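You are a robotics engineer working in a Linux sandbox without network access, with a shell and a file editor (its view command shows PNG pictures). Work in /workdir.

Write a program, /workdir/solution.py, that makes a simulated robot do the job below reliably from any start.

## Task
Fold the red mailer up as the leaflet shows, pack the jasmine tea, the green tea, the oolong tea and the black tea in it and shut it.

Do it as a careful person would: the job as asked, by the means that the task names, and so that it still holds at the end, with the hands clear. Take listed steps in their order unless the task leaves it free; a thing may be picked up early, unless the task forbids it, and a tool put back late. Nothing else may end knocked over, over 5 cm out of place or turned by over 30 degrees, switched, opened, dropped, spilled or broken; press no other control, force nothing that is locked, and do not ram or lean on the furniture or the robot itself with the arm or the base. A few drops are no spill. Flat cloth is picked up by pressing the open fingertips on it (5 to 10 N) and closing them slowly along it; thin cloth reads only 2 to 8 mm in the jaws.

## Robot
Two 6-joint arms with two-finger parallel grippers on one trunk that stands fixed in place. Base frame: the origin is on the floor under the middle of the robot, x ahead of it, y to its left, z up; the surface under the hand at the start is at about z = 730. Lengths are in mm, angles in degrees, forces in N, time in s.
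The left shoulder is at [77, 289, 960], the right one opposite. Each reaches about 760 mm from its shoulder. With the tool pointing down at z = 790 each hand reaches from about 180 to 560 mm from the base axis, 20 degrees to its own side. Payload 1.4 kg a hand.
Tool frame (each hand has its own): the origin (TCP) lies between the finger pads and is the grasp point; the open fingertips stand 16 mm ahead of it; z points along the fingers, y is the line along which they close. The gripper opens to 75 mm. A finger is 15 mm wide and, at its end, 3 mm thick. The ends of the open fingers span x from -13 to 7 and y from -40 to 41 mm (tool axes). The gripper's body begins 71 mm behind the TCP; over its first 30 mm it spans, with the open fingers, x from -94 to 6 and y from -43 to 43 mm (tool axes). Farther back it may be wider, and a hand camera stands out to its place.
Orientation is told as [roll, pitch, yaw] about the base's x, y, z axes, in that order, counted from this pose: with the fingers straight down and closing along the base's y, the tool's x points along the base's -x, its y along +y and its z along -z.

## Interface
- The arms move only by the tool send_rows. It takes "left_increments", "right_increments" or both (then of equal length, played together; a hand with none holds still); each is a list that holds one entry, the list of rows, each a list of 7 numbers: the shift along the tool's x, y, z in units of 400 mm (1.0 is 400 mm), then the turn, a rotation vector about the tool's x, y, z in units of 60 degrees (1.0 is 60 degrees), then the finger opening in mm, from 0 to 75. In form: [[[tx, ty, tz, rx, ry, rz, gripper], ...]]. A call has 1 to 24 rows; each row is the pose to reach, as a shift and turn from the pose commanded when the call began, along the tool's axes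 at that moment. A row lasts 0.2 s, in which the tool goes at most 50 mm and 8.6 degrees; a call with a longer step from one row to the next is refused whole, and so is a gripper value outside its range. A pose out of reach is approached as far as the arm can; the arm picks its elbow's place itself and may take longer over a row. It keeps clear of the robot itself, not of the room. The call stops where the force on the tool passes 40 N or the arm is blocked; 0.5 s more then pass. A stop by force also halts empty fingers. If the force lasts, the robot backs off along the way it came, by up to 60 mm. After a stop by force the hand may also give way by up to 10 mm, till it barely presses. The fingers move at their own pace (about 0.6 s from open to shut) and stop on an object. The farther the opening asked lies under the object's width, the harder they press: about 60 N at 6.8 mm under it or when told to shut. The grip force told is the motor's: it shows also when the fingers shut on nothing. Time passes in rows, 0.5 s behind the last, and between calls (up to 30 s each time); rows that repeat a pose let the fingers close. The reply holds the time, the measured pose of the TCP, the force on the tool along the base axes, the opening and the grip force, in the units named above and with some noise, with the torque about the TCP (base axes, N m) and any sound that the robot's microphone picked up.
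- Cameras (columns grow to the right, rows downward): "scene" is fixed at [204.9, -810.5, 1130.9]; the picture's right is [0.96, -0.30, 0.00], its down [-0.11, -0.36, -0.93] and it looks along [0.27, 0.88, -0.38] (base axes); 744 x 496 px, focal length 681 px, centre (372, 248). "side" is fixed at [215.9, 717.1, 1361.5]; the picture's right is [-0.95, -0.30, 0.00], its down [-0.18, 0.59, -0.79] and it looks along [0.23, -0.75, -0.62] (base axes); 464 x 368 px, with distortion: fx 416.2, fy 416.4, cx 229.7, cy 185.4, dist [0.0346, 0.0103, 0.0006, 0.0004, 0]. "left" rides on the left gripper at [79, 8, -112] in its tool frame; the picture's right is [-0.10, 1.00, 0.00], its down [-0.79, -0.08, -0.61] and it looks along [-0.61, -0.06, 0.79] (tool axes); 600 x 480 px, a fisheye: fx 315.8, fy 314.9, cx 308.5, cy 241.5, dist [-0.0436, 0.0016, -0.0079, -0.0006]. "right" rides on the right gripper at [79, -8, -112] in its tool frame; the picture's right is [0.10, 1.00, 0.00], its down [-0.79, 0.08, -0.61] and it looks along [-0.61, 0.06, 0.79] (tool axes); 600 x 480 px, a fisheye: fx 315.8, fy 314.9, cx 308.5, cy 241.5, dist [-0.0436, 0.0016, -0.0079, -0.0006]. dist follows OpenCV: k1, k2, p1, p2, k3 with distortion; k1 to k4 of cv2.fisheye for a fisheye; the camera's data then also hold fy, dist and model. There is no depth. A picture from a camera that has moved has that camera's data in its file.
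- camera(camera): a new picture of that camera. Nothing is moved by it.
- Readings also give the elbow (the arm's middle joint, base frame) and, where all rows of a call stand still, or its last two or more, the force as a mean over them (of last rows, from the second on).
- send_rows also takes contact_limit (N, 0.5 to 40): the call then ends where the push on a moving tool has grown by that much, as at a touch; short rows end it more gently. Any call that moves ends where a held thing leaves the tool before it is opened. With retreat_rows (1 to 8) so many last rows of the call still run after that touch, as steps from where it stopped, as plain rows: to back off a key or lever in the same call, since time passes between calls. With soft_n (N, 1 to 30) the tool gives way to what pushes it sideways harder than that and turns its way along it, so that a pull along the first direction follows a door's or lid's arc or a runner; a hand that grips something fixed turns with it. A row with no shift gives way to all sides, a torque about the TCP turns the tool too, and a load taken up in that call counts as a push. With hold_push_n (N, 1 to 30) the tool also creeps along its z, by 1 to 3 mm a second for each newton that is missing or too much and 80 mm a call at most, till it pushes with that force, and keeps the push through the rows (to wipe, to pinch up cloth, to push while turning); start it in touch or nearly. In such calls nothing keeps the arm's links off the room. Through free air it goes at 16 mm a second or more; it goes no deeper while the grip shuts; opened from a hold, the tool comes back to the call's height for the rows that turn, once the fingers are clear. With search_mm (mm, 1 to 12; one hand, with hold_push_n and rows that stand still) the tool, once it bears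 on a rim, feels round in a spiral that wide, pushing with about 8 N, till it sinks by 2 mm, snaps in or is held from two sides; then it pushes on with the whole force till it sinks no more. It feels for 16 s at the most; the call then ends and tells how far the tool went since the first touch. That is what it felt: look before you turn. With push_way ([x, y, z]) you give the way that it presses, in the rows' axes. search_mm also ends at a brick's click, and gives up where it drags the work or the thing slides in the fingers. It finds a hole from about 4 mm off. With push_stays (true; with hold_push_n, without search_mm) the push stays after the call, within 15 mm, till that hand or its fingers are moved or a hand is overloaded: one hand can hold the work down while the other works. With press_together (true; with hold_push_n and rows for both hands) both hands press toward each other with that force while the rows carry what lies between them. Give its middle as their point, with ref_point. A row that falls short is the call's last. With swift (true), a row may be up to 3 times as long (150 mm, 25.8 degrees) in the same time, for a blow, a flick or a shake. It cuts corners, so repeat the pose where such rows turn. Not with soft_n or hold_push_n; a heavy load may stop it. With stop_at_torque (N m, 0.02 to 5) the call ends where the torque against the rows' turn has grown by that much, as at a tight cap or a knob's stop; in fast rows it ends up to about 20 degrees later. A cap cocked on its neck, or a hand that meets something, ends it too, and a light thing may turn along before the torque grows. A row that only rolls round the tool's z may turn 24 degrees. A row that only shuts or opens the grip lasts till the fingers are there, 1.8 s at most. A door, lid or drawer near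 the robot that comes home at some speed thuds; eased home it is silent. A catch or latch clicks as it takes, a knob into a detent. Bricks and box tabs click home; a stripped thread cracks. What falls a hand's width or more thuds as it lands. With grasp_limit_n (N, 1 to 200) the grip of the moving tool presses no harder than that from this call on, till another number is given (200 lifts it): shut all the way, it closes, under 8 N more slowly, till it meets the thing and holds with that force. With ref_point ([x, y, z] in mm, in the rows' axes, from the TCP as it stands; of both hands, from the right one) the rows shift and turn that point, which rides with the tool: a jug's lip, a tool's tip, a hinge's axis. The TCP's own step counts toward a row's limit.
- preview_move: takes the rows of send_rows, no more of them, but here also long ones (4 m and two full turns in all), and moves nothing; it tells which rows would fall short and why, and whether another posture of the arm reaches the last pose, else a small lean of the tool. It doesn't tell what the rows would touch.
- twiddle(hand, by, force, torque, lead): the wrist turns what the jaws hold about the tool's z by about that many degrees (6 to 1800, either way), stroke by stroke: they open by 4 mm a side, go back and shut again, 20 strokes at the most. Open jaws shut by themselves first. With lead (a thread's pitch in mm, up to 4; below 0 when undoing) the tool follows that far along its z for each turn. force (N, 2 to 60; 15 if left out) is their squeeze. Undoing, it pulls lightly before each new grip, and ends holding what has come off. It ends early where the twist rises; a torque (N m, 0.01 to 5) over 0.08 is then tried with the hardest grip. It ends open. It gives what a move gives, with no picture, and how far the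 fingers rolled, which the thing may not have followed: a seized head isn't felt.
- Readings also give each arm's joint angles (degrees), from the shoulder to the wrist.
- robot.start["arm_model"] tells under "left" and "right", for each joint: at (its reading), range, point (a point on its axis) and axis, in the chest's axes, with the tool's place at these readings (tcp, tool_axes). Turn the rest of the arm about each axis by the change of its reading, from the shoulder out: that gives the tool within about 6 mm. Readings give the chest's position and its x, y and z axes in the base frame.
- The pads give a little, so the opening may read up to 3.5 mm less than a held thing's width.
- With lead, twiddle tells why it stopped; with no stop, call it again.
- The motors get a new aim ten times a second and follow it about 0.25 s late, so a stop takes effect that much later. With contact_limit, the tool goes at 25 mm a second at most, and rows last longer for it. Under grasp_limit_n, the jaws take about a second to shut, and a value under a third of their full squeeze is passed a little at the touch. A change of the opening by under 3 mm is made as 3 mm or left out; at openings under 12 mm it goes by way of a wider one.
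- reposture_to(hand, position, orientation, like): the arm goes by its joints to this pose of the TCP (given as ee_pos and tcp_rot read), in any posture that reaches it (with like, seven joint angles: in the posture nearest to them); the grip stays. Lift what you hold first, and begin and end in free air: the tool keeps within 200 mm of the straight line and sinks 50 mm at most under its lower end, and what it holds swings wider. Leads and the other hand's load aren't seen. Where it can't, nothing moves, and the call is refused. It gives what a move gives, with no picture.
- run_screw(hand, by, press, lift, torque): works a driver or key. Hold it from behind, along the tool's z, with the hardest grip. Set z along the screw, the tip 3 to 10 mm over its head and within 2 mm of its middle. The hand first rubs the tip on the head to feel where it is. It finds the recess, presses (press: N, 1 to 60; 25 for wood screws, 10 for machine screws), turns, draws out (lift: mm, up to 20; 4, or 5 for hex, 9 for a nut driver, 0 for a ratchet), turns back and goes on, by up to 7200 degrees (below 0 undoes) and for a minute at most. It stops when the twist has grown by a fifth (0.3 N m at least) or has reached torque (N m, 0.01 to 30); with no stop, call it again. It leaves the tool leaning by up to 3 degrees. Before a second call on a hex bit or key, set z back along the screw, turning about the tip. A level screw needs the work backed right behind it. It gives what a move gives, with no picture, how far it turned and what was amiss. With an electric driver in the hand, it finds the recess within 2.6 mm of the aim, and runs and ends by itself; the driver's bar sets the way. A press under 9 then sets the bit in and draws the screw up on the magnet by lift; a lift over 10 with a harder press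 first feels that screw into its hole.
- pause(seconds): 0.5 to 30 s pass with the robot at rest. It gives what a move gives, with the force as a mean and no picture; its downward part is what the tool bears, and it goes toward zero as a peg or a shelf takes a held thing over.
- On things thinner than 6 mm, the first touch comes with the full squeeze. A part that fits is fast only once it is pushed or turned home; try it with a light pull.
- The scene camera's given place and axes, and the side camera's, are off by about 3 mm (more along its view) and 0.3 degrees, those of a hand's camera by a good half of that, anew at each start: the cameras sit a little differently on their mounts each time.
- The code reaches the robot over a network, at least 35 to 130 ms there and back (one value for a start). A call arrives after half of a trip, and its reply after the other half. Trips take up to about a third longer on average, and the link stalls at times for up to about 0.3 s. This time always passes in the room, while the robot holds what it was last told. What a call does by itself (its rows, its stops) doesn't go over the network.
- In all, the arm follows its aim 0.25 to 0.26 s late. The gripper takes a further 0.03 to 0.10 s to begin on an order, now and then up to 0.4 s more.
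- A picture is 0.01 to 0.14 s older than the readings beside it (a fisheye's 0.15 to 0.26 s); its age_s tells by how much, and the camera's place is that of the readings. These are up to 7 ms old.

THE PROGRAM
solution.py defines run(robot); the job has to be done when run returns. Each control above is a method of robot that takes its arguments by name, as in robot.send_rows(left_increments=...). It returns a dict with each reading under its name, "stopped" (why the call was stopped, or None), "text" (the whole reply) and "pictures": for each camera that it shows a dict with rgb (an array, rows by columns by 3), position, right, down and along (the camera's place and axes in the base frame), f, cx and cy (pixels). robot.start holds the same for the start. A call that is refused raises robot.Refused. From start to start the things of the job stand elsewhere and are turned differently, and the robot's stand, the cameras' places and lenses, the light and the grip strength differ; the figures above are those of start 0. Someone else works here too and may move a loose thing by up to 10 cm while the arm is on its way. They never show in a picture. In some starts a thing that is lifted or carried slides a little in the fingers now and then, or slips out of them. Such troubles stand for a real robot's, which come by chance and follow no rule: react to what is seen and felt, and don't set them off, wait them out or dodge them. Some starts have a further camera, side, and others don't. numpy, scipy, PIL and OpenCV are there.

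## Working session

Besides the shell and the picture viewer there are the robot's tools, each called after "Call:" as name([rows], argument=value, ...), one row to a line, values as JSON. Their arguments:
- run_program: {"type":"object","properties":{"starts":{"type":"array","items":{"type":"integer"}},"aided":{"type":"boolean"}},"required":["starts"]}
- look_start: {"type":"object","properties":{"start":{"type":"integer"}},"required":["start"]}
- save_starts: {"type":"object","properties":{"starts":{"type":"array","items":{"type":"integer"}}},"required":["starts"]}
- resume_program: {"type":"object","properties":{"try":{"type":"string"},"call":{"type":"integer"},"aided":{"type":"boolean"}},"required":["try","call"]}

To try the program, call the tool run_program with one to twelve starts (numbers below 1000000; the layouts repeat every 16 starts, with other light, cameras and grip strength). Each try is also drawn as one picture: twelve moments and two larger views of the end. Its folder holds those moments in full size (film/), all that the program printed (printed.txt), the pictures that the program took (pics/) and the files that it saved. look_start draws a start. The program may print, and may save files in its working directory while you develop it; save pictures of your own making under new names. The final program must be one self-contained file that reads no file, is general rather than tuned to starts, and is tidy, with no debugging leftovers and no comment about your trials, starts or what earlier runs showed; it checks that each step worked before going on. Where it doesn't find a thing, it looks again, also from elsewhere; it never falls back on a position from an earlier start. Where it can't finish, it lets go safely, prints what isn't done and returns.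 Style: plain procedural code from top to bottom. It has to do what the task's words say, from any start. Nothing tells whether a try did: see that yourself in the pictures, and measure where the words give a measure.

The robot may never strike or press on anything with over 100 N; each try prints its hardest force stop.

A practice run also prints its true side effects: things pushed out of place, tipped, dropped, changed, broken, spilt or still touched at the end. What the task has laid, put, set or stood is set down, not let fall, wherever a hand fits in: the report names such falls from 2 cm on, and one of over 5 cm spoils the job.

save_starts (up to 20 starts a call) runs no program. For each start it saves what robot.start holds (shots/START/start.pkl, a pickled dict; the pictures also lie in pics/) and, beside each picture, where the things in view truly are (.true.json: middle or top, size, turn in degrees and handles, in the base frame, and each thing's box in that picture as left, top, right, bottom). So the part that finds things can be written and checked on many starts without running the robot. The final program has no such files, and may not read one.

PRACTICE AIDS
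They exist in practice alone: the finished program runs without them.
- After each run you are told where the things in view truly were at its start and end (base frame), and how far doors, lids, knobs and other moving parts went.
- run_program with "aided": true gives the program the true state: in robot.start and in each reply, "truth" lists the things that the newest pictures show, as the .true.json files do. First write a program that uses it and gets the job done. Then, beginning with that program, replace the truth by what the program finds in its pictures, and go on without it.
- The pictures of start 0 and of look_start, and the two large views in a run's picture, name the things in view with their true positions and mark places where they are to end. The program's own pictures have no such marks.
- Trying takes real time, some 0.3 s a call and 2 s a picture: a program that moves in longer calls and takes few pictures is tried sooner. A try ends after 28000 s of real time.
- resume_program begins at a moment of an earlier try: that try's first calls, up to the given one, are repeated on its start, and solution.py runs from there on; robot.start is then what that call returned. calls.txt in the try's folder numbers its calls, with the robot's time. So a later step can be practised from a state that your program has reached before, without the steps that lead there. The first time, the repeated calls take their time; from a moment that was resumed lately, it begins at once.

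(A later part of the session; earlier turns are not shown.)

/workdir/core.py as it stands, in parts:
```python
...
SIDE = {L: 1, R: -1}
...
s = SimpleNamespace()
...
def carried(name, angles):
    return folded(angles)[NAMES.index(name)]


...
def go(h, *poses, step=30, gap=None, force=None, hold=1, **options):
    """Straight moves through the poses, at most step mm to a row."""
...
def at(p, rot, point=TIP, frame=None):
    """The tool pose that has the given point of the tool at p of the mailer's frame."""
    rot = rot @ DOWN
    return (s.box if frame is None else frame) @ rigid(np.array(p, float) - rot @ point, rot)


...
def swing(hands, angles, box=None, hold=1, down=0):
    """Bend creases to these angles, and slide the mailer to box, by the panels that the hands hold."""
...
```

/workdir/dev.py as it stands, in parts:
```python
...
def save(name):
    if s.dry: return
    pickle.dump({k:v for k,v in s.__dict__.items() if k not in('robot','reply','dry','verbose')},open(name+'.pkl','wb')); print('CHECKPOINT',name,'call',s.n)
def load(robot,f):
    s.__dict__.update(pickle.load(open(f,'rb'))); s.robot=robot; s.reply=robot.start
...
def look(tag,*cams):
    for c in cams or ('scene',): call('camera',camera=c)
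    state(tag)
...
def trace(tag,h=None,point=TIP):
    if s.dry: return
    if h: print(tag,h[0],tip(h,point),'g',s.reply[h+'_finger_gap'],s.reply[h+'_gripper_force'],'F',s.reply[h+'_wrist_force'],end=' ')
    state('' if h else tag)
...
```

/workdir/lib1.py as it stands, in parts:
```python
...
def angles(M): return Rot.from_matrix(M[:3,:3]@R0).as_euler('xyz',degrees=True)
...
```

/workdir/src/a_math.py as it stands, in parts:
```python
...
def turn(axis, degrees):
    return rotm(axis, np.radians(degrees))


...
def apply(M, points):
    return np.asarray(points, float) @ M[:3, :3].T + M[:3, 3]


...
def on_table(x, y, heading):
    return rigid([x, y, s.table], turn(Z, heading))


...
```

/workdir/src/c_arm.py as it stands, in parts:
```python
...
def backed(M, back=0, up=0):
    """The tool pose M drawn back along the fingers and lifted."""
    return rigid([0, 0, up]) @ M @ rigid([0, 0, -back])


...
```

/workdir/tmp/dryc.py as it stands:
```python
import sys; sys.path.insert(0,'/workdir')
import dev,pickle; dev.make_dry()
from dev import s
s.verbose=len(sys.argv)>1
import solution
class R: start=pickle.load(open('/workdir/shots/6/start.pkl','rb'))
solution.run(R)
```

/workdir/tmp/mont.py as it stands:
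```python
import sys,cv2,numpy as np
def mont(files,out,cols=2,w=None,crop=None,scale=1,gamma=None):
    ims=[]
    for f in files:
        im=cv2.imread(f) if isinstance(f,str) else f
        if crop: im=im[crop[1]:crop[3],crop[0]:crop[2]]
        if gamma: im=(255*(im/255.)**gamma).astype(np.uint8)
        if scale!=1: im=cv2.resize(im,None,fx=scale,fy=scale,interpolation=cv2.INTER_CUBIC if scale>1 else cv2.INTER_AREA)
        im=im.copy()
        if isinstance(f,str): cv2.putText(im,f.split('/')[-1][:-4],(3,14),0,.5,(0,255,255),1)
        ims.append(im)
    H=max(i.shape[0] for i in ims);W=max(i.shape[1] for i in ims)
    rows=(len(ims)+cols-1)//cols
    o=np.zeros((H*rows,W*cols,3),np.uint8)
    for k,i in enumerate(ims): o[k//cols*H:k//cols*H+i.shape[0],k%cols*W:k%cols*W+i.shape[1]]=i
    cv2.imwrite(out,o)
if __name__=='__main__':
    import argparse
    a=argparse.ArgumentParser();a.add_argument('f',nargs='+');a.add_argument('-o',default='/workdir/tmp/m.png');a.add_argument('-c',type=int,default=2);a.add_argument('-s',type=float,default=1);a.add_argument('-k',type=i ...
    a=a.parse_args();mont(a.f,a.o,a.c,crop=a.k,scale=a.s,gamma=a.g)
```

```bash
cd /workdir && cat > solution.py <<'E'
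import sys; sys.path.insert(0,'/workdir')
from dev import *
def astride(side,u,z,pitch):
    return at([u,SIDE[side]*89,z],turn(Y,-pitch))
@guarded
def run(robot):
    load(robot,'/workdir/runs/069_start6/c15.pkl'); s.box=on_table(411.5,-42,9)
    go(R,astride(R,20,22,48),gap=[12],step=8); trace('loose',R)
    go(R,astride(R,28,17,51),step=8,gap=[0],grasp_limit_n=5,hold=4); trace('pitched',R); look('',R)
    for z,f in ((12,0),(9,8),(8,16),(7,24),(7,31)):
        go(R,astride(R,28,z,51),step=4,force=-Z*f,lever=(6,0,-71),hold=3); trace(str((z,f)),R)
    look('',R)
    go(R,s.arm[R].aim,gap=[12],lever=(6,0,-71),hold=4); trace('open',R)
    go(R,s.arm[R].aim,gap=[0],lever=(6,0,-71),hold=6,grasp_limit_n=15); trace('shut',R)
    go(R,s.arm[R].aim,gap=[20],lever=(6,0,-71),hold=4); trace('open',R)
    go(R,backed(s.arm[R].aim,10),force=np.zeros(3),hold=4); trace('up',R)
    look('end',R,'scene')
    save('c16')
E
python tmp/dryc.py
```

```text
    run:47 run:11 right marg 35 [ 30.  36. 137. -41. 107.  14.] {'mailer': -8}
    run:47 run:11 right marg 34 [ 30.  36. 137. -41. 107.  14.] {'mailer': -8}

    run:47 run:13 right marg 34 [ 30.  36. 137. -41. 107.  14.] {'mailer': -8}
    run:47 run:14 right marg 34 [ 30.  36. 137. -41. 107.  14.] {'mailer': -8}
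    run:47 run:15 right marg 34 [ 30.  36. 137. -41. 107.  14.] {'mailer': -8}
end
```

Call:
resume_program(try="runs/069_start6", call=289, aided=true)

```text
start 6: the program ran to its end; ended at 464 s after 9 calls; force stops 1, the hardest at 42 N; side effects: present left back ear is still touched; present right side is still touched; present right inner is still touched; present front is still touched; picture: runs/070_start6/film.png
truly, at the start (base frame, mm): red mailer middle [377.0, -31.0, 731.0], turned -88.0 degrees; jasmine tea middle [469.0, 258.0, 740.0], turned -90.0 degrees; red mailer inside top [381.0, -31.0, 732.0], turned -88.0 degrees; green tea middle [577.0, -320.0, 740.0], turned -141.0 degrees; oolong tea middle [625.0, 261.0, 740.0], turned 128.0 degrees; black tea middle [279.0, -320.0, 740.0], turned -158.0 degrees; red mailer right outer wall middle [381.0, -153.0, 731.0], turned to -0.0 degrees (shut 90.0, open 0.0); red mailer right wall top middle [382.0, -185.0, 731.0], turned to 0.0 degrees (shut 90.0, open 0.0); red mailer right front ear middle [296.0, -148.0, 731.0], turned to -0.0 degrees (shut 90.0, open 0.0); red mailer right inner wall middle [383.0, -216.0, 731.0], turned to 0.0 degrees (shut 90.0, open 0.0); red mailer left front ear middle [289.0, 80.0, 731.0], turned to -0.0 degrees (shut 90.0, open 0.0); red mailer right back ear middle [464.0, -142.0, 731.0], turned to 0.0 degrees (shut 90.0, open 0.0); red mailer front wall middle [291.0, -34.0, 731.0], turned to 0.0 degrees (shut 90.0, open 0.0); red mailer left outer wall middle [373.0, 90.0, 731.0], turned to -0.0 degrees (shut 90.0, open 0.0); red mailer left wall top middle [371.0, 122.0, 731.0], turned to 0.0 degrees (shut 90.0, open 0.0);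 red mailer back wall middle [462.0, -28.0, 731.0], turned to -0.0 degrees (shut 90.0, open 0.0)
truly, at the end (base frame, mm): red mailer middle [417.0, -43.0, 731.0], turned -76.0 degrees; jasmine tea middle [469.0, 258.0, 740.0], turned -90.0 degrees; green tea middle [577.0, -320.0, 740.0], turned -141.0 degrees; oolong tea middle [625.0, 261.0, 740.0], turned 128.0 degrees; black tea middle [279.0, -320.0, 740.0], turned -158.0 degrees; red mailer right outer wall middle [440.0, -132.0, 761.0], turned to 90.4 degrees (shut 90.0, open 0.0); red mailer right inner wall middle [438.0, -127.0, 764.0], turned to 118.1 degrees (shut 90.0, open 0.0); red mailer right front ear middle [407.0, -137.0, 760.0], turned to 89.9 degrees (shut 90.0, open 0.0); red mailer left back ear middle [428.0, 68.0, 759.0], turned to 50.7 degrees (shut 90.0, open 0.0); red mailer right wall top middle [439.0, -129.0, 791.0], turned to 61.7 degrees (shut 90.0, open 0.0); red mailer left outer wall middle [388.0, 75.0, 732.0], turned to 0.7 degrees (shut 90.0, open 0.0); red mailer left front ear middle [363.0, 40.0, 760.0], turned to 79.3 degrees (shut 90.0, open 0.0); red mailer left wall top middle [381.0, 106.0, 732.0], turned to 0.7 degrees (shut 90.0, open 0.0); red mailer left inner wall middle [375.0, 127.0, 754.0], turned to 49.0 degrees (shut 90.0, open 0.0); red mailer left lid wing middle [445.0, 71.0, 846.0], turned to 0.1 degrees (shut 90.0, open 0.0); red mailer front wall middle [362.0, -57.0, 760.0], turned to 87.4 degrees (shut 90.0, open 0.0)
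truly, parts that move: red mailer right outer wall turns from 90 (shut) to 0 (open) degrees: -0 at the start, -0 to 90.4 on the way, 90.4 at the end; red mailer right wall top turns from 90 (shut) to 0 (open) degrees: 0 at the start, 0 to 72.5 on the way, 61.7 at the end; red mailer right front ear turns from 90 (shut) to 0 (open) degrees: -0 at the start, -0 to 89.9 on the way, 89.9 at the end; red mailer right inner wall turns from 90 (shut) to 0 (open) degrees: 0 at the start, 0 to 118.1 on the way, 118.1 at the end; red mailer left front ear turns from 90 (shut) to 0 (open) degrees: -0 at the start, -0 to 79.4 on the way, 79.3 at the end; red mailer right back ear turns from 90 (shut) to 0 (open) degrees: 0 at the start, 0 to 0 on the way, 0 at the end; red mailer front wall turns from 90 (shut) to 0 (open) degrees: 0 at the start, 0 to 87.9 on the way, 87.4 at the end; red mailer left outer wall turns from 90 (shut) to 0 (open) degrees: -0 at the start, -0 to 0.7 on the way, 0.7 at the end
loose r [ 15.  -91.8  17.2] g 10.9 0.5 F [0.1, 0.9, -4.5]  T 414 -45 13  ro=90 rt=63 rfe=90 ri=114 lfe=79 rbe~80 front=88 back~92 rw~-2 li=49 lbe=51
pitched r [ 18.3 -92.5  15.3] g 7.6 39.4 F [-5.7, -3.2, 11.9]  T 416 -44 14  ro=90 rt=63 rfe=90 ri=117 lfe=79 rbe~80 front=88 back~92 rw~-2 li=49 lbe=51
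 T 416 -44 14  ro=90 rt=63 rfe=90 ri=117 lfe=79 rbe~80 front=88 back~92 rw~-2 li=49 lbe=51
(12, 0) r [ 19.8 -92.   15. ] g 7.6 39.7 F [-9.2, -7.3, 18.8]  T 417 -43 14  ro=90 rt=62 rfe=90 ri=118 lfe=79 rbe~80 front=88 back~92 rw~-2 li=49 lbe=51
(9, 8) r [ 19.1 -92.2  13.5] g 7.6 40.0 F [-14.4, -8.5, 33.8]  T 417 -43 14  ro=90 rt=62 rfe=90 ri=118 lfe=79 rbe~80 front=88 back~92 rw~-2 li=49 lbe=51
  ! 295 stops so far: 1, the hardest at 42 N
  ! 295 stopped in row 3 (right hand): the force on the tool passed its limit at 42 N (the readings are from after the stop); the commanded pose is now the measured one
ERR the move ended early: stopped in row 3 (right hand): the force on the tool passed its limit at 42 N (the readings are from after the stop); the commanded pose is now the measured one [('run', 11), ('go', 451), ('follow', 441), ('play', 434), ('send', 390)]
end T 417 -43 14  ro=90 rt=62 rfe=90 ri=118 lfe=79 rbe~80 front=87 back~92 rw~-2 li=49 lbe=51
```

```bash
cd /workdir && ls runs/070_start6/pics; python tmp/mont.py $(ls runs/069_start6/pics/*_right.png | tail -2) $(ls runs/070_start6/pics/*_right.png | tail -1) $(ls runs/070_start6/pics/*_left.png | tail -1) -c 2 -s 1.3 -g .7
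```

```text
348_scene.json
348_scene.png
351_right.json
351_right.png
355_left.json
355_left.png
356_right.json
356_right.png
357_scene.json
357_scene.png
```

View /workdir/tmp/m.png

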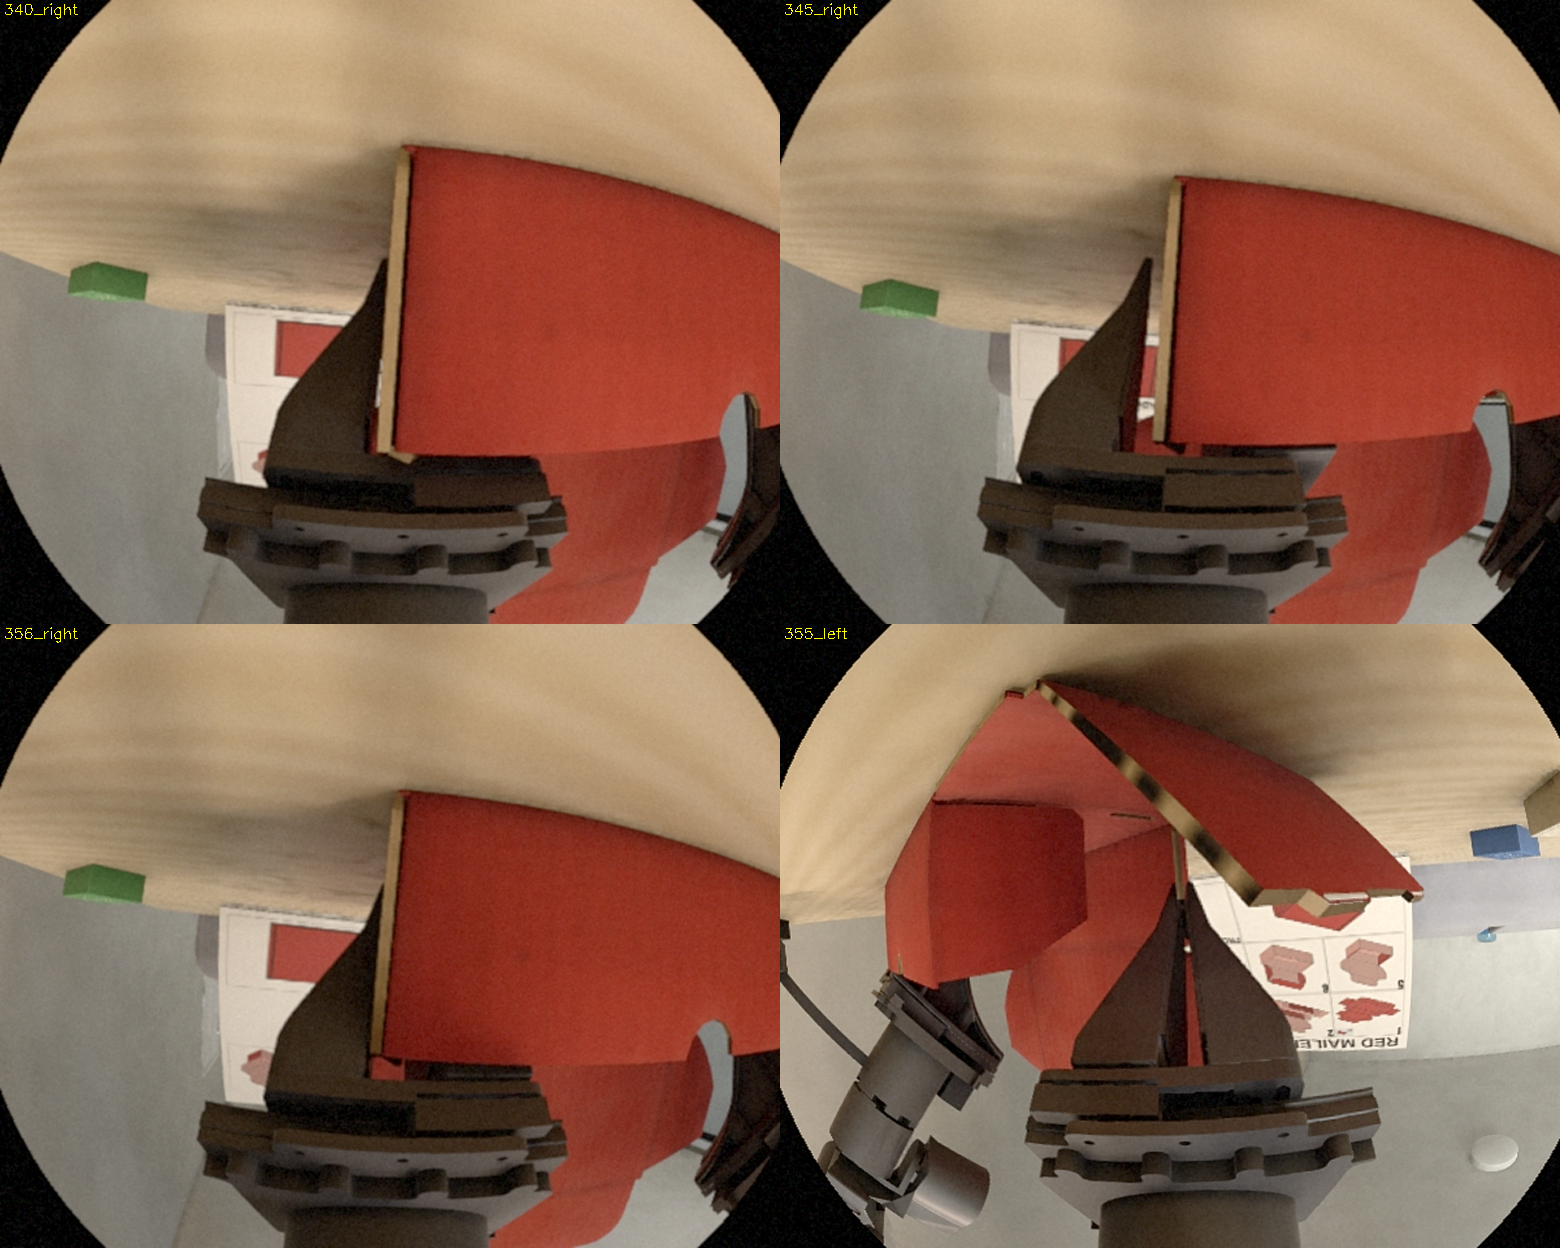

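```bash
cd /workdir && cat > solution.py <<'E'
import sys; sys.path.insert(0,'/workdir')
from dev import *
def astride(side,u,z,pitch):
    return at([u,SIDE[side]*89,z],turn(Y,-pitch))
@guarded
def run(robot):
    load(robot,'/workdir/runs/067_start6/c13.pkl'); s.angles.update({'right outer':90,'right top':52,'right inner':126,'right wing':1,'right back ear':90})
    s.box=on_table(411.5,-41,9)
    go(R,astride(R,-15,32,30),gap=[14]); trace('loose',R)
    go(R,astride(R,5,32,48),astride(R,32,28,50),step=8); trace('pitched',R); look('',R)
    go(R,astride(R,32,20,50),gap=[9],step=4,grasp_limit_n=10,hold=3); trace('20',R)
    for z,f in ((15,0),(13,8),(12,16),(11,23),(11,29)):
        go(R,astride(R,32,z,50),step=4,force=-Z*f,lever=(13,0,-72),hold=3); trace(str((z,f)),R)
    look('',R)
    go(R,s.arm[R].aim,gap=[20],lever=(13,0,-72),hold=4); trace('open',R)
    go(R,backed(s.arm[R].aim,0,15),force=np.zeros(3),hold=4); trace('up',R)
    look('end',R,'scene')
    save('c14')
E
python tmp/dryc.py
```

```text
end
```

Call:
resume_program(try="runs/067_start6", call=269, aided=true)

```text
start 6: the program ran to its end; ended at 450 s after 16 calls; force stops 1, the hardest at 84 N; side effects: present left back ear is still touched; present right inner is still touched; present front is still touched; present right roll is still touched; picture: runs/071_start6/film.png
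truly, at the start (base frame, mm): red mailer middle [377.0, -31.0, 731.0], turned -88.0 degrees; jasmine tea middle [469.0, 258.0, 740.0], turned -90.0 degrees; red mailer inside top [381.0, -31.0, 732.0], turned -88.0 degrees; green tea middle [577.0, -320.0, 740.0], turned -141.0 degrees; oolong tea middle [625.0, 261.0, 740.0], turned 128.0 degrees; black tea middle [279.0, -320.0, 740.0], turned -158.0 degrees; red mailer right outer wall middle [381.0, -153.0, 731.0], turned to -0.0 degrees (shut 90.0, open 0.0); red mailer right wall top middle [382.0, -185.0, 731.0], turned to 0.0 degrees (shut 90.0, open 0.0); red mailer right front ear middle [296.0, -148.0, 731.0], turned to -0.0 degrees (shut 90.0, open 0.0); red mailer right inner wall middle [383.0, -216.0, 731.0], turned to 0.0 degrees (shut 90.0, open 0.0); red mailer left front ear middle [289.0, 80.0, 731.0], turned to -0.0 degrees (shut 90.0, open 0.0); red mailer right back ear middle [464.0, -142.0, 731.0], turned to 0.0 degrees (shut 90.0, open 0.0); red mailer front wall middle [291.0, -34.0, 731.0], turned to 0.0 degrees (shut 90.0, open 0.0); red mailer left outer wall middle [373.0, 90.0, 731.0], turned to -0.0 degrees (shut 90.0, open 0.0); red mailer left wall top middle [371.0, 122.0, 731.0], turned to 0.0 degrees (shut 90.0, open 0.0); red mailer back wall middle [462.0, -28.0, 731.0], turned to -0.0 degrees (shut 90.0, open 0.0)
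truly, at the end (base frame, mm): red mailer middle [420.0, -37.0, 731.0], turned -76.0 degrees; jasmine tea middle [469.0, 258.0, 740.0], turned -90.0 degrees; green tea middle [577.0, -320.0, 740.0], turned -141.0 degrees; oolong tea middle [625.0, 261.0, 740.0], turned 128.0 degrees; black tea middle [279.0, -320.0, 740.0], turned -158.0 degrees; red mailer right outer wall middle [442.0, -126.0, 761.0], turned to 90.1 degrees (shut 90.0, open 0.0); red mailer right inner wall middle [440.0, -117.0, 765.0], turned to 118.8 degrees (shut 90.0, open 0.0); red mailer right front ear middle [410.0, -131.0, 759.0], turned to 89.7 degrees (shut 90.0, open 0.0); red mailer left back ear middle [430.0, 73.0, 759.0], turned to 52.1 degrees (shut 90.0, open 0.0); red mailer left outer wall middle [391.0, 81.0, 732.0], turned to 0.7 degrees (shut 90.0, open 0.0); red mailer left front ear middle [367.0, 47.0, 760.0], turned to 79.3 degrees (shut 90.0, open 0.0); red mailer left wall top middle [384.0, 112.0, 732.0], turned to 0.7 degrees (shut 90.0, open 0.0); red mailer left inner wall middle [379.0, 133.0, 755.0], turned to 49.0 degrees (shut 90.0, open 0.0); red mailer left lid wing middle [449.0, 77.0, 846.0], turned to 0.1 degrees (shut 90.0, open 0.0); red mailer front wall middle [365.0, -50.0, 760.0], turned to 89.2 degrees (shut 90.0, open 0.0); red mailer back wall middle [474.0, -24.0, 761.0], turned to 91.3 degrees (shut 90.0, open 0.0)
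truly, parts that move: red mailer right outer wall turns from 90 (shut) to 0 (open) degrees: -0 at the start, -0 to 90.5 on the way, 90.1 at the end; red mailer right wall top turns from 90 (shut) to 0 (open) degrees: 0 at the start, 0 to 56.6 on the way, 51.1 at the end; red mailer right front ear turns from 90 (shut) to 0 (open) degrees: -0 at the start, -0 to 90.1 on the way, 89.7 at the end; red mailer right inner wall turns from 90 (shut) to 0 (open) degrees: 0 at the start, 0 to 126.2 on the way, 118.8 at the end; red mailer left front ear turns from 90 (shut) to 0 (open) degrees: -0 at the start, -0 to 79.4 on the way, 79.3 at the end; red mailer right back ear turns from 90 (shut) to 0 (open) degrees: 0 at the start, 0 to 0 on the way, 0 at the end; red mailer front wall turns from 90 (shut) to 0 (open) degrees: 0 at the start, 0 to 89.6 on the way, 89.2 at the end; red mailer left outer wall turns from 90 (shut) to 0 (open) degrees: -0 at the start, -0 to 0.7 on the way, 0.7 at the end
loose r [-16.5 -86.5  29.9] g 14.0 0.6 F [-3.5, -3.8, 1.1]  T 408 -41 9  ro=90 rt=50 rfe=90 ri=120 lfe=79 rbe~80 front=90 back~78 rw~1 li=49 lbe=55
pitched r [ 26.1 -91.1  22.8] g 14.3 0.8 F [-5.0, -1.8, 3.7]  T 418 -43 14  ro=90 rt=49 rfe=90 ri=122 lfe=79 rbe~80 front=90 back~78 rw~1 li=49 lbe=50
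 T 418 -43 14  ro=90 rt=49 rfe=90 ri=122 lfe=79 rbe~80 front=90 back~78 rw~1 li=49 lbe=50
  ! 273 stopped in row 4 (right hand): the held thing left the tool; the commanded pose is now the measured one
  ! 274 stopped in row 2 (right hand): the held thing left the tool; the commanded pose is now the measured one
20 r [ 28.8 -88.   18.2] g 7.0 52.3 F [-3.6, -3.7, 5.8]  T 419 -38 14  ro=90 rt=56 rfe=90 ri=124 lfe=79 rbe~80 front=90 back~78 rw~1 li=49 lbe=52
(15, 0) r [ 28.9 -88.   17.7] g 7.0 51.9 F [-8.0, -5.1, 11.6]  T 419 -38 13  ro=90 rt=56 rfe=90 ri=124 lfe=79 rbe~80 front=90 back~78 rw~1 li=49 lbe=52
(13, 8) r [ 28.6 -88.1  16.3] g 7.3 52.5 F [-10.8, -5.5, 22.6]  T 419 -37 14  ro=90 rt=56 rfe=90 ri=124 lfe=79 rbe~80 front=90 back~78 rw~1 li=49 lbe=52
(12, 16) r [ 27.9 -88.3  14.2] g 7.3 52.7 F [-11.1, -5.9, 28.8]  T 420 -37 14  ro=90 rt=56 rfe=90 ri=123 lfe=79 rbe~80 front=90 back~78 rw~1 li=49 lbe=52
(11, 23) r [ 25.  -88.7   9.5] g 7.3 52.1 F [-11.2, -6.4, 32.6]  T 420 -37 14  ro=90 rt=56 rfe=90 ri=123 lfe=79 rbe~80 front=90 back~78 rw~1 li=49 lbe=52
(11, 29) r [ 24.5 -88.9   8.6] g 7.3 52.5 F [-9.9, -5.0, 34.3]  T 421 -36 14  ro=90 rt=57 rfe=90 ri=123 lfe=79 rbe~80 front=90 back~78 rw~1 li=49 lbe=52
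 T 421 -36 14  ro=90 rt=57 rfe=90 ri=123 lfe=79 rbe~80 front=90 back~78 rw~1 li=49 lbe=52
  ! 282 stops so far: 1, the hardest at 84 N
  ! 282 stopped in row 2 (right hand): the force on the tool passed its limit at 84 N (the readings are from after the stop); the commanded pose is now the measured one
ERR the move ended early: stopped in row 2 (right hand): the force on the tool passed its limit at 84 N (the readings are from after the stop); the commanded pose is now the measured one [('run', 15), ('go', 451), ('follow', 441), ('play', 434), ('send', 390)]
end T 420 -37 14  ro=90 rt~51 rfe=90 ri=119 lfe=79 rbe~80 front=89 back=91 rw~1 li=49 lbe=52
```

```bash
cd /workdir
cat > solution.py <<'E'
import sys; sys.path.insert(0,'/workdir')
from dev import *
def scoop(side,outer,r,tilt,gap,u=34,pitch=54):
    g=SIDE[side]
    C=carried(side+' outer',{side+' outer':outer})
    return at(apply(C,[u,g*(92+r),0]),turn(X,-g*tilt)@turn(Y,-pitch),(2,g*gap/2,16))
@guarded
def run(robot):
    load(robot,'/workdir/runs/065_start6/c12.pkl'); s.angles['right inner']=52; s.angles['back']=91
    s.box=on_table(410,-43,10)
    swing([L],{'back':77},down=6)
    go(R,scoop(R,24,85,50,48),gap=48)
    for k in ((34,50,50,46),(55,45,48,48),(75,44,46,50),(91,42,45,52),(91,37,31,46),(91,35,17,39),(91,33,6,32),(91,30,0,16)):
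        go(R,scoop(R,*k),gap=k[3],step=10); trace(str(k),R)
        if k[1]==42: swing([L],{'back':89},down=6)
    go(R,scoop(R,91,29,0,8),gap=[0],hold=4,grasp_limit_n=20); trace('shut',R)
    go(R,scoop(R,91,28,0,12),gap=[15],hold=2); trace('loose',R); look('',R)
    save('c13')
    for z,f in ((19,0),(17,8),(16,16),(15,23)):
        go(R,scoop(R,90,z,0,12),step=4,force=-Z*f,lever=(13,0,-72),hold=3); trace(str((z,f)),R)
    go(R,scoop(R,90,15,0,8),gap=[0],lever=(13,0,-72),hold=6,grasp_limit_n=6); trace('shut',R)
    look('end',R,'scene')
    save('c14')
E
python tmp/dryc.py v
```

```text
    run:11 swing:897 left marg 37 [ 31.  29. 130. -21.  89.   7.] {'mailer': -9}
    run:47 run:12 right marg 24 [ -3.  42. 141. -62.  53.  37.] {}
    run:47 run:14 right marg 19 [  4.  44. 142. -68.  59.  41.] {'mailer': -9}
    run:47 run:14 right marg 22 [  7.  40. 144. -65.  63.  41.] {}
    run:47 run:14 right marg 25 [ 11.  37. 144. -63.  67.  41.] {'mailer': -10}
    run:47 run:14 right marg 26 [ 14.  37. 144. -63.  70.  41.] {'mailer': -12}
    run:15 swing:897 left marg 33 [ 35.  31. 140. -41.  98.   4.] {}
    run:47 run:14 right marg 30 [ 19.  33. 143. -54.  81.  31.] {'mailer': -17}
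    run:47 run:14 right marg 33 [ 25.  31. 141. -46.  93.  23.] {'mailer': -11}
    run:47 run:14 right marg 36 [ 29.  32. 139. -42. 103.  17.] {}
    run:47 run:14 right marg 38 [ 30.  32. 138. -41. 107.  13.] {}
    run:47 run:16 right marg 36 [ 30.  33. 138. -42. 107.  12.] {}
    run:47 run:17 right marg 38 [ 30.  33. 138. -42. 107.  12.] {'mailer': -9}

    run:47 run:20 right marg 37 [ 30.  35. 138. -44. 107.  12.] {'mailer': -9}
    run:47 run:20 right marg 36 [ 30.  36. 138. -44. 107.  12.] {'mailer': -7}
    run:47 run:20 right marg 35 [ 30.  36. 138. -44. 107.  12.] {'mailer': -7}
    run:47 run:20 right marg 34 [ 30.  36. 138. -45. 107.  12.] {'mailer': -7}
    run:47 run:21 right marg 33 [ 30.  36. 138. -45. 107.  12.] {}
end
```

Call:
resume_program(try="runs/065_start6", call=252, aided=true)

```text
start 6: the program ran to its end; ended at 443 s after 22 calls; force stops 1, the hardest at 40 N; side effects: present left back ear is still touched; present right side is still touched; present right inner is still touched; present right roll is still touched; picture: runs/072_start6/film.png
truly, at the start (base frame, mm): red mailer middle [377.0, -31.0, 731.0], turned -88.0 degrees; jasmine tea middle [469.0, 258.0, 740.0], turned -90.0 degrees; red mailer inside top [381.0, -31.0, 732.0], turned -88.0 degrees; green tea middle [577.0, -320.0, 740.0], turned -141.0 degrees; oolong tea middle [625.0, 261.0, 740.0], turned 128.0 degrees; black tea middle [279.0, -320.0, 740.0], turned -158.0 degrees; red mailer right outer wall middle [381.0, -153.0, 731.0], turned to -0.0 degrees (shut 90.0, open 0.0); red mailer right wall top middle [382.0, -185.0, 731.0], turned to 0.0 degrees (shut 90.0, open 0.0); red mailer right front ear middle [296.0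, -148.0, 731.0], turned to -0.0 degrees (shut 90.0, open 0.0); red mailer right inner wall middle [383.0, -216.0, 731.0], turned to 0.0 degrees (shut 90.0, open 0.0); red mailer left front ear middle [289.0, 80.0, 731.0], turned to -0.0 degrees (shut 90.0, open 0.0); red mailer right back ear middle [464.0, -142.0, 731.0], turned to 0.0 degrees (shut 90.0, open 0.0); red mailer front wall middle [291.0, -34.0, 731.0], turned to 0.0 degrees (shut 90.0, open 0.0); red mailer left outer wall middle [373.0, 90.0, 731.0], turned to -0.0 degrees (shut 90.0, open 0.0); red mailer left wall top middle [371.0, 122.0, 731.0], turned to 0.0 degrees (shut 90.0, open 0.0); red mailer back wall middle [462.0, -28.0, 731.0], turned to -0.0 degrees (shut 90.0, open 0.0)
truly, at the end (base frame, mm): red mailer middle [412.0, -43.0, 731.0], turned -78.0 degrees; jasmine tea middle [469.0, 258.0, 740.0], turned -90.0 degrees; green tea middle [577.0, -320.0, 740.0], turned -141.0 degrees; oolong tea middle [625.0, 261.0, 740.0], turned 128.0 degrees; black tea middle [279.0, -320.0, 740.0], turned -158.0 degrees; red mailer right inner wall middle [429.0, -125.0, 763.0], turned to 99.8 degrees (shut 90.0, open 0.0); red mailer right outer wall middle [430.0, -133.0, 761.0], turned to 89.4 degrees (shut 90.0, open 0.0); red mailer left back ear middle [426.0, 67.0, 759.0], turned to 52.5 degrees (shut 90.0, open 0.0); red mailer right wall top middle [430.0, -131.0, 791.0], turned to 73.8 degrees (shut 90.0, open 0.0); red mailer right front ear middle [399.0, -137.0, 759.0], turned to 89.5 degrees (shut 90.0, open 0.0); red mailer left outer wall middle [388.0, 76.0, 732.0], turned to 0.7 degrees (shut 90.0, open 0.0); red mailer left front ear middle [362.0, 43.0, 759.0], turned to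 79.4 degrees (shut 90.0, open 0.0); red mailer left wall top middle [381.0, 108.0, 732.0], turned to 0.8 degrees (shut 90.0, open 0.0); red mailer left inner wall middle [377.0, 129.0, 754.0], turned to 49.0 degrees (shut 90.0, open 0.0); red mailer left lid wing middle [445.0, 70.0, 846.0], turned to 0.1 degrees (shut 90.0, open 0.0); red mailer right lid wing middle [481.0, -134.0, 846.0], turned to 13.0 degrees (shut 90.0, open 0.0)
truly, parts that move: red mailer right outer wall turns from 90 (shut) to 0 (open) degrees: -0 at the start, -0 to 90.5 on the way, 89.4 at the end; red mailer right wall top turns from 90 (shut) to 0 (open) degrees: 0 at the start, -0.6 to 73.8 on the way, 73.8 at the end; red mailer right front ear turns from 90 (shut) to 0 (open) degrees: -0 at the start, -0 to 90.2 on the way, 89.5 at the end; red mailer right inner wall turns from 90 (shut) to 0 (open) degrees: 0 at the start, 0 to 139.6 on the way, 99.8 at the end; red mailer left front ear turns from 90 (shut) to 0 (open) degrees: -0 at the start, -0 to 79.4 on the way, 79.4 at the end; red mailer right back ear turns from 90 (shut) to 0 (open) degrees: 0 at the start, 0 to 0 on the way, 0 at the end; red mailer front wall turns from 90 (shut) to 0 (open) degrees: 0 at the start, 0 to 0 on the way, 0 at the end; red mailer left outer wall turns from 90 (shut) to 0 (open) degrees: -0 at the start, -0 to 0.8 on the way, 0.7 at the end
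li=49 lbe=53
(91, 42, 45, 52) r [ 36.3 -78.3  60.3] g 52.6 0.2 F [1.6, -1.8, -5.9]  T 410 -45 11  ro=88 rt=3 rfe=89 ri=76 lfe=79 rbe~80 front~90 back~78 rw=15 li=49 lbe=53
swung l [ 29.5 108.3  37.3] g 1.7 34.3 F [0.4, 0.7, 7.6]  T 410 -44 11  ro=88 rt=3 rfe=89 ri=76 lfe=79 rbe~80 front~90 back~78 rw=5 li=49 lbe=53
(91, 37, 31, 46) r [ 38.1 -75.5  53.2] g 45.6 0.4 F [-1.3, -1.2, -3.2]  T 410 -44 11  ro=90 rt=4 rfe=90 ri=95 lfe=79 rbe~80 front~90 back~78 rw=5 li=49 lbe=52
(91, 35, 17, 39) r [ 38.3 -76.1  46.5] g 37.5 0.2 F [-0.6, -1.9, -2.8]  T 410 -44 11  ro=90 rt=6 rfe=90 ri=112 lfe=79 rbe~80 front~90 back~78 rw=4 li=49 lbe=53
(91, 33, 6, 32) r [ 38.6 -77.6  41. ] g 31.1 0.6 F [-2.9, -3.5, 4.2]  T 410 -44 11  ro=90 rt=8 rfe=90 ri=126 lfe=79 rbe~80 front~90 back~78 rw=4 li=49 lbe=53
(91, 30, 0, 16) r [ 39.3 -84.   38.8] g 16.8 9.2 F [-5.4, -4.1, 5.9]  T 411 -43 11  ro=90 rt=16 rfe=90 ri=140 lfe=79 rbe~80 front~90 back~78 rw=4 li=49 lbe=53
shut r [ 40.1 -85.2  38.3] g 14.0 15.7 F [-2.3, 0.3, 6.7]  T 411 -43 11  ro=90 rt=25 rfe=90 ri=136 lfe=79 rbe~80 front~90 back~78 rw=4 li=49 lbe=52
loose r [ 38.7 -84.9  35.7] g 15.4 6.0 F [0.9, -1.7, 4.6]  T 411 -43 11  ro=90 rt=27 rfe=90 ri=135 lfe=79 rbe~80 front~90 back~78 rw=4 li=49 lbe=52
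 T 411 -43 11  ro=90 rt=27 rfe=90 ri=135 lfe=79 rbe~80 front~90 back~78 rw=4 li=49 lbe=52
CHECKPOINT c13 call 266
  ! 267 stopped in row 1 (right hand): the held thing left the tool; the commanded pose is now the measured one
(19, 0) r [ 38.3 -85.2  24.3] g 14.0 4.9 F [-0.9, 0.0, 5.4]  T 412 -42 11  ro=90 rt=40 rfe=90 ri=130 lfe=79 rbe~80 front~90 back~78 rw=4 li=49 lbe=53
(17, 8) r [ 36.6 -85.9  21.7] g 13.4 2.2 F [-1.9, -1.6, 12.8]  T 412 -42 11  ro=90 rt=44 rfe=90 ri=127 lfe=79 rbe~80 front~90 back~78 rw=4 li=49 lbe=53
(16, 16) r [ 36.5 -87.5  19.4] g 13.2 0.2 F [-5.8, -1.8, 21.3]  T 412 -42 11  ro=90 rt=67 rfe=90 ri=106 lfe=79 rbe~80 front~90 back~78 rw=13 li=49 lbe=53
  ! 271 stops so far: 1, the hardest at 40 N
  ! 271 stopped in row 3 (right hand): the force on the tool passed its limit at 40 N (the readings are from after the stop); the commanded pose is now the measured one
ERR the move ended early: stopped in row 3 (right hand): the force on the tool passed its limit at 40 N (the readings are from after the stop); the commanded pose is now the measured one [('run', 20), ('go', 451), ('follow', 441), ('play', 434), ('send', 390)]
end T 412 -43 12  ro=89 rt=74 rfe=90 ri=100 lfe=79 rbe~80 front~90 back~78 rw=13 li=49 lbe=52
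```

```bash
cd /workdir && cat > solution.py <<'E'
import sys; sys.path.insert(0,'/workdir')
from dev import *
def scoop(side,outer,r,tilt,gap,u=34,pitch=54):
    g=SIDE[side]
    C=carried(side+' outer',{side+' outer':outer})
    return at(apply(C,[u,g*(92+r),0]),turn(X,-g*tilt)@turn(Y,-pitch),(2,g*gap/2,16))
@guarded
def run(robot):
    load(robot,'/workdir/runs/072_start6/c13.pkl')
    P=(13,0,-72)
    for z,f in ((21,0),(19,8),(19,13)):
        go(R,scoop(R,90,z,0,10),step=4,force=-Z*f,lever=P,hold=2); trace(str((z,f)),R)
    go(R,scoop(R,90,19,0,8),force=-Z*4,lever=P)
    go(R,scoop(R,90,19,0,8),gap=[0],lever=P,hold=6,grasp_limit_n=8); trace('shut',R)
    save('c14')
    for f in (12,18,23,27):
        go(R,scoop(R,90,18,0,8),force=-Z*f,lever=P,hold=3); trace(str(f),R)
    go(R,scoop(R,90,19,0,8),force=-Z*2,lever=P,hold=2); trace('ease',R)
    go(R,s.arm[R].aim,gap=[22],lever=P,hold=3); trace('open',R)
    go(R,backed(s.arm[R].aim,0,15),force=np.zeros(3),hold=3); trace('up',R)
    look('end',R,'scene')
    save('c15')
E
python tmp/dryc.py
```

```text
    run:47 run:12 right marg 36 [ 30.  35. 138. -43. 107.  12.] {'mailer': -9}
    run:47 run:12 right marg 36 [ 30.  35. 138. -44. 107.  12.] {'mailer': -9}
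    run:47 run:12 right marg 35 [ 30.  35. 138. -44. 107.  12.] {'mailer': -9}
    run:47 run:13 right marg 36 [ 30.  35. 138. -44. 107.  12.] {'mailer': -8}
    run:47 run:20 right marg 36 [ 30.  31. 139. -40. 107.  12.] {'mailer': -9}
end
```

Call:
resume_program(try="runs/072_start6", call=266, aided=true)

```text
start 6: the program ran to its end; ended at 454 s after 15 calls; force stops 0; side effects: present left back ear is still touched; present right inner is still touched; picture: runs/073_start6/film.png
truly, at the start (base frame, mm): red mailer middle [377.0, -31.0, 731.0], turned -88.0 degrees; jasmine tea middle [469.0, 258.0, 740.0], turned -90.0 degrees; red mailer inside top [381.0, -31.0, 732.0], turned -88.0 degrees; green tea middle [577.0, -320.0, 740.0], turned -141.0 degrees; oolong tea middle [625.0, 261.0, 740.0], turned 128.0 degrees; black tea middle [279.0, -320.0, 740.0], turned -158.0 degrees; red mailer right outer wall middle [381.0, -153.0, 731.0], turned to -0.0 degrees (shut 90.0, open 0.0); red mailer right wall top middle [382.0, -185.0, 731.0], turned to 0.0 degrees (shut 90.0, open 0.0); red mailer right front ear middle [296.0, -148.0, 731.0], turned to -0.0 degrees (shut 90.0, open 0.0); red mailer right inner wall middle [383.0, -216.0, 731.0], turned to 0.0 degrees (shut 90.0, open 0.0); red mailer left front ear middle [289.0, 80.0, 731.0], turned to -0.0 degrees (shut 90.0, open 0.0); red mailer right back ear middle [464.0, -142.0, 731.0], turned to 0.0 degrees (shut 90.0, open 0.0); red mailer front wall middle [291.0, -34.0, 731.0], turned to 0.0 degrees (shut 90.0, open 0.0); red mailer left outer wall middle [373.0, 90.0, 731.0], turned to -0.0 degrees (shut 90.0, open 0.0); red mailer left wall top middle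 [371.0, 122.0, 731.0], turned to 0.0 degrees (shut 90.0, open 0.0); red mailer back wall middle [462.0, -28.0, 731.0], turned to -0.0 degrees (shut 90.0, open 0.0)
truly, at the end (base frame, mm): red mailer middle [410.0, -44.0, 732.0], turned -79.0 degrees; jasmine tea middle [469.0, 258.0, 740.0], turned -90.0 degrees; green tea middle [577.0, -320.0, 740.0], turned -141.0 degrees; oolong tea middle [625.0, 261.0, 740.0], turned 128.0 degrees; black tea middle [279.0, -320.0, 740.0], turned -158.0 degrees; red mailer right inner wall middle [424.0, -122.0, 768.0], turned to 116.0 degrees (shut 90.0, open 0.0); red mailer right outer wall middle [427.0, -135.0, 762.0], turned to 89.4 degrees (shut 90.0, open 0.0); red mailer right wall top middle [426.0, -133.0, 793.0], turned to 47.1 degrees (shut 90.0, open 0.0); red mailer left back ear middle [426.0, 65.0, 759.0], turned to 53.0 degrees (shut 90.0, open 0.0); red mailer right front ear middle [395.0, -138.0, 760.0], turned to 89.5 degrees (shut 90.0, open 0.0); red mailer left outer wall middle [388.0, 75.0, 732.0], turned to 0.6 degrees (shut 90.0, open 0.0); red mailer left front ear middle [361.0, 42.0, 759.0], turned to 79.4 degrees (shut 90.0, open 0.0); red mailer left wall top middle [382.0, 107.0, 732.0], turned to 0.8 degrees (shut 90.0, open 0.0); red mailer left inner wall middle [378.0, 128.0, 754.0], turned to 49.0 degrees (shut 90.0, open 0.0); red mailer left lid wing middle [445.0, 69.0, 846.0], turned to 0.1 degrees (shut 90.0, open 0.0); red mailer right lid wing middle [480.0, -136.0, 847.0], turned to 7.6 degrees (shut 90.0, open 0.0)
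truly, parts that move: red mailer right outer wall turns from 90 (shut) to 0 (open) degrees: -0 at the start, -0 to 90.5 on the way, 89.4 at the end; red mailer right wall top turns from 90 (shut) to 0 (open) degrees: 0 at the start, -0.6 to 58.2 on the way, 47.1 at the end; red mailer right front ear turns from 90 (shut) to 0 (open) degrees: -0 at the start, -0 to 90.2 on the way, 89.5 at the end; red mailer right inner wall turns from 90 (shut) to 0 (open) degrees: 0 at the start, 0 to 139.6 on the way, 116 at the end; red mailer left front ear turns from 90 (shut) to 0 (open) degrees: -0 at the start, -0 to 79.4 on the way, 79.4 at the end; red mailer right back ear turns from 90 (shut) to 0 (open) degrees: 0 at the start, 0 to 0 on the way, 0 at the end; red mailer front wall turns from 90 (shut) to 0 (open) degrees: 0 at the start, 0 to 0 on the way, 0 at the end; red mailer left outer wall turns from 90 (shut) to 0 (open) degrees: -0 at the start, -0 to 0.8 on the way, 0.6 at the end
  ! 267 stopped in row 1 (right hand): the held thing left the tool; the commanded pose is now the measured one
(21, 0) r [ 37.8 -85.2  25.1] g 15.4 0.3 F [-1.1, 0.2, 3.7]  T 412 -42 11  ro=90 rt=43 rfe=90 ri=126 lfe=79 rbe~80 front~90 back~78 rw=4 li=49 lbe=53
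(19, 8) r [ 35.3 -85.6  21. ] g 15.4 0.1 F [-0.3, -0.9, 11.2]  T 412 -42 11  ro=90 rt=43 rfe=90 ri=128 lfe=79 rbe~80 front~90 back~78 rw=4 li=49 lbe=53
(19, 13) r [ 34.6 -85.9  20.2] g 15.4 0.7 F [0.0, 0.0, 14.0]  T 411 -42 11  ro=90 rt=45 rfe=90 ri=125 lfe=79 rbe~80 front~90 back~78 rw=4 li=49 lbe=53
shut r [ 35.6 -87.3  21. ] g 7.0 18.5 F [0.0, 0.0, 3.7]  T 411 -42 11  ro=90 rt=55 rfe=90 ri=124 lfe=79 rbe~80 front~90 back~78 rw=5 li=49 lbe=53
CHECKPOINT c14 call 272
12 r [ 34.8 -87.7  19.5] g 7.0 19.6 F [-4.7, -1.1, 19.3]  T 411 -42 11  ro=90 rt=57 rfe=90 ri=123 lfe=79 rbe~80 front~90 back~78 rw=5 li=49 lbe=53
18 r [ 33.4 -88.2  18.2] g 7.3 18.9 F [-1.3, -0.6, 19.9]  T 411 -42 11  ro=90 rt=57 rfe=90 ri=122 lfe=79 rbe~80 front~90 back~78 rw=5 li=49 lbe=53
23 r [ 31.  -89.1  16. ] g 7.3 19.3 F [-2.2, -0.7, 24.9]  T 411 -42 11  ro=90 rt=58 rfe=90 ri=122 lfe=79 rbe~80 front~90 back~78 rw=5 li=49 lbe=53
27 r [ 27.9 -89.9  11.7] g 7.3 19.2 F [-2.1, -1.3, 25.1]  T 411 -42 11  ro=90 rt=58 rfe=90 ri=122 lfe=79 rbe~80 front~90 back~78 rw=5 li=49 lbe=53
ease r [ 35.6 -87.5  21.4] g 7.3 19.2 F [0.6, 0.2, -3.3]  T 411 -42 11  ro=90 rt=58 rfe=90 ri=121 lfe=79 rbe~80 front~90 back~78 rw=6 li=49 lbe=53
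open r [ 35.6 -87.5  21.9] g 22.4 0.3 F [1.7, 0.9, -0.4]  T 411 -42 11  ro=90 rt=53 rfe=90 ri=115 lfe=79 rbe~80 front~90 back~78 rw=5 li=49 lbe=53
up r [ 33.6 -87.9  34.1] g 22.1 0.3 F [2.4, 2.2, -4.7]  T 410 -44 11  ro=89 rt=47 rfe=90 ri=116 lfe=79 rbe~80 front~90 back~78 rw=8 li=49 lbe=53
end T 410 -44 11  ro=89 rt=47 rfe=90 ri=116 lfe=79 rbe~80 front~90 back~78 rw=8 li=49 lbe=53
CHECKPOINT c15 call 281
```

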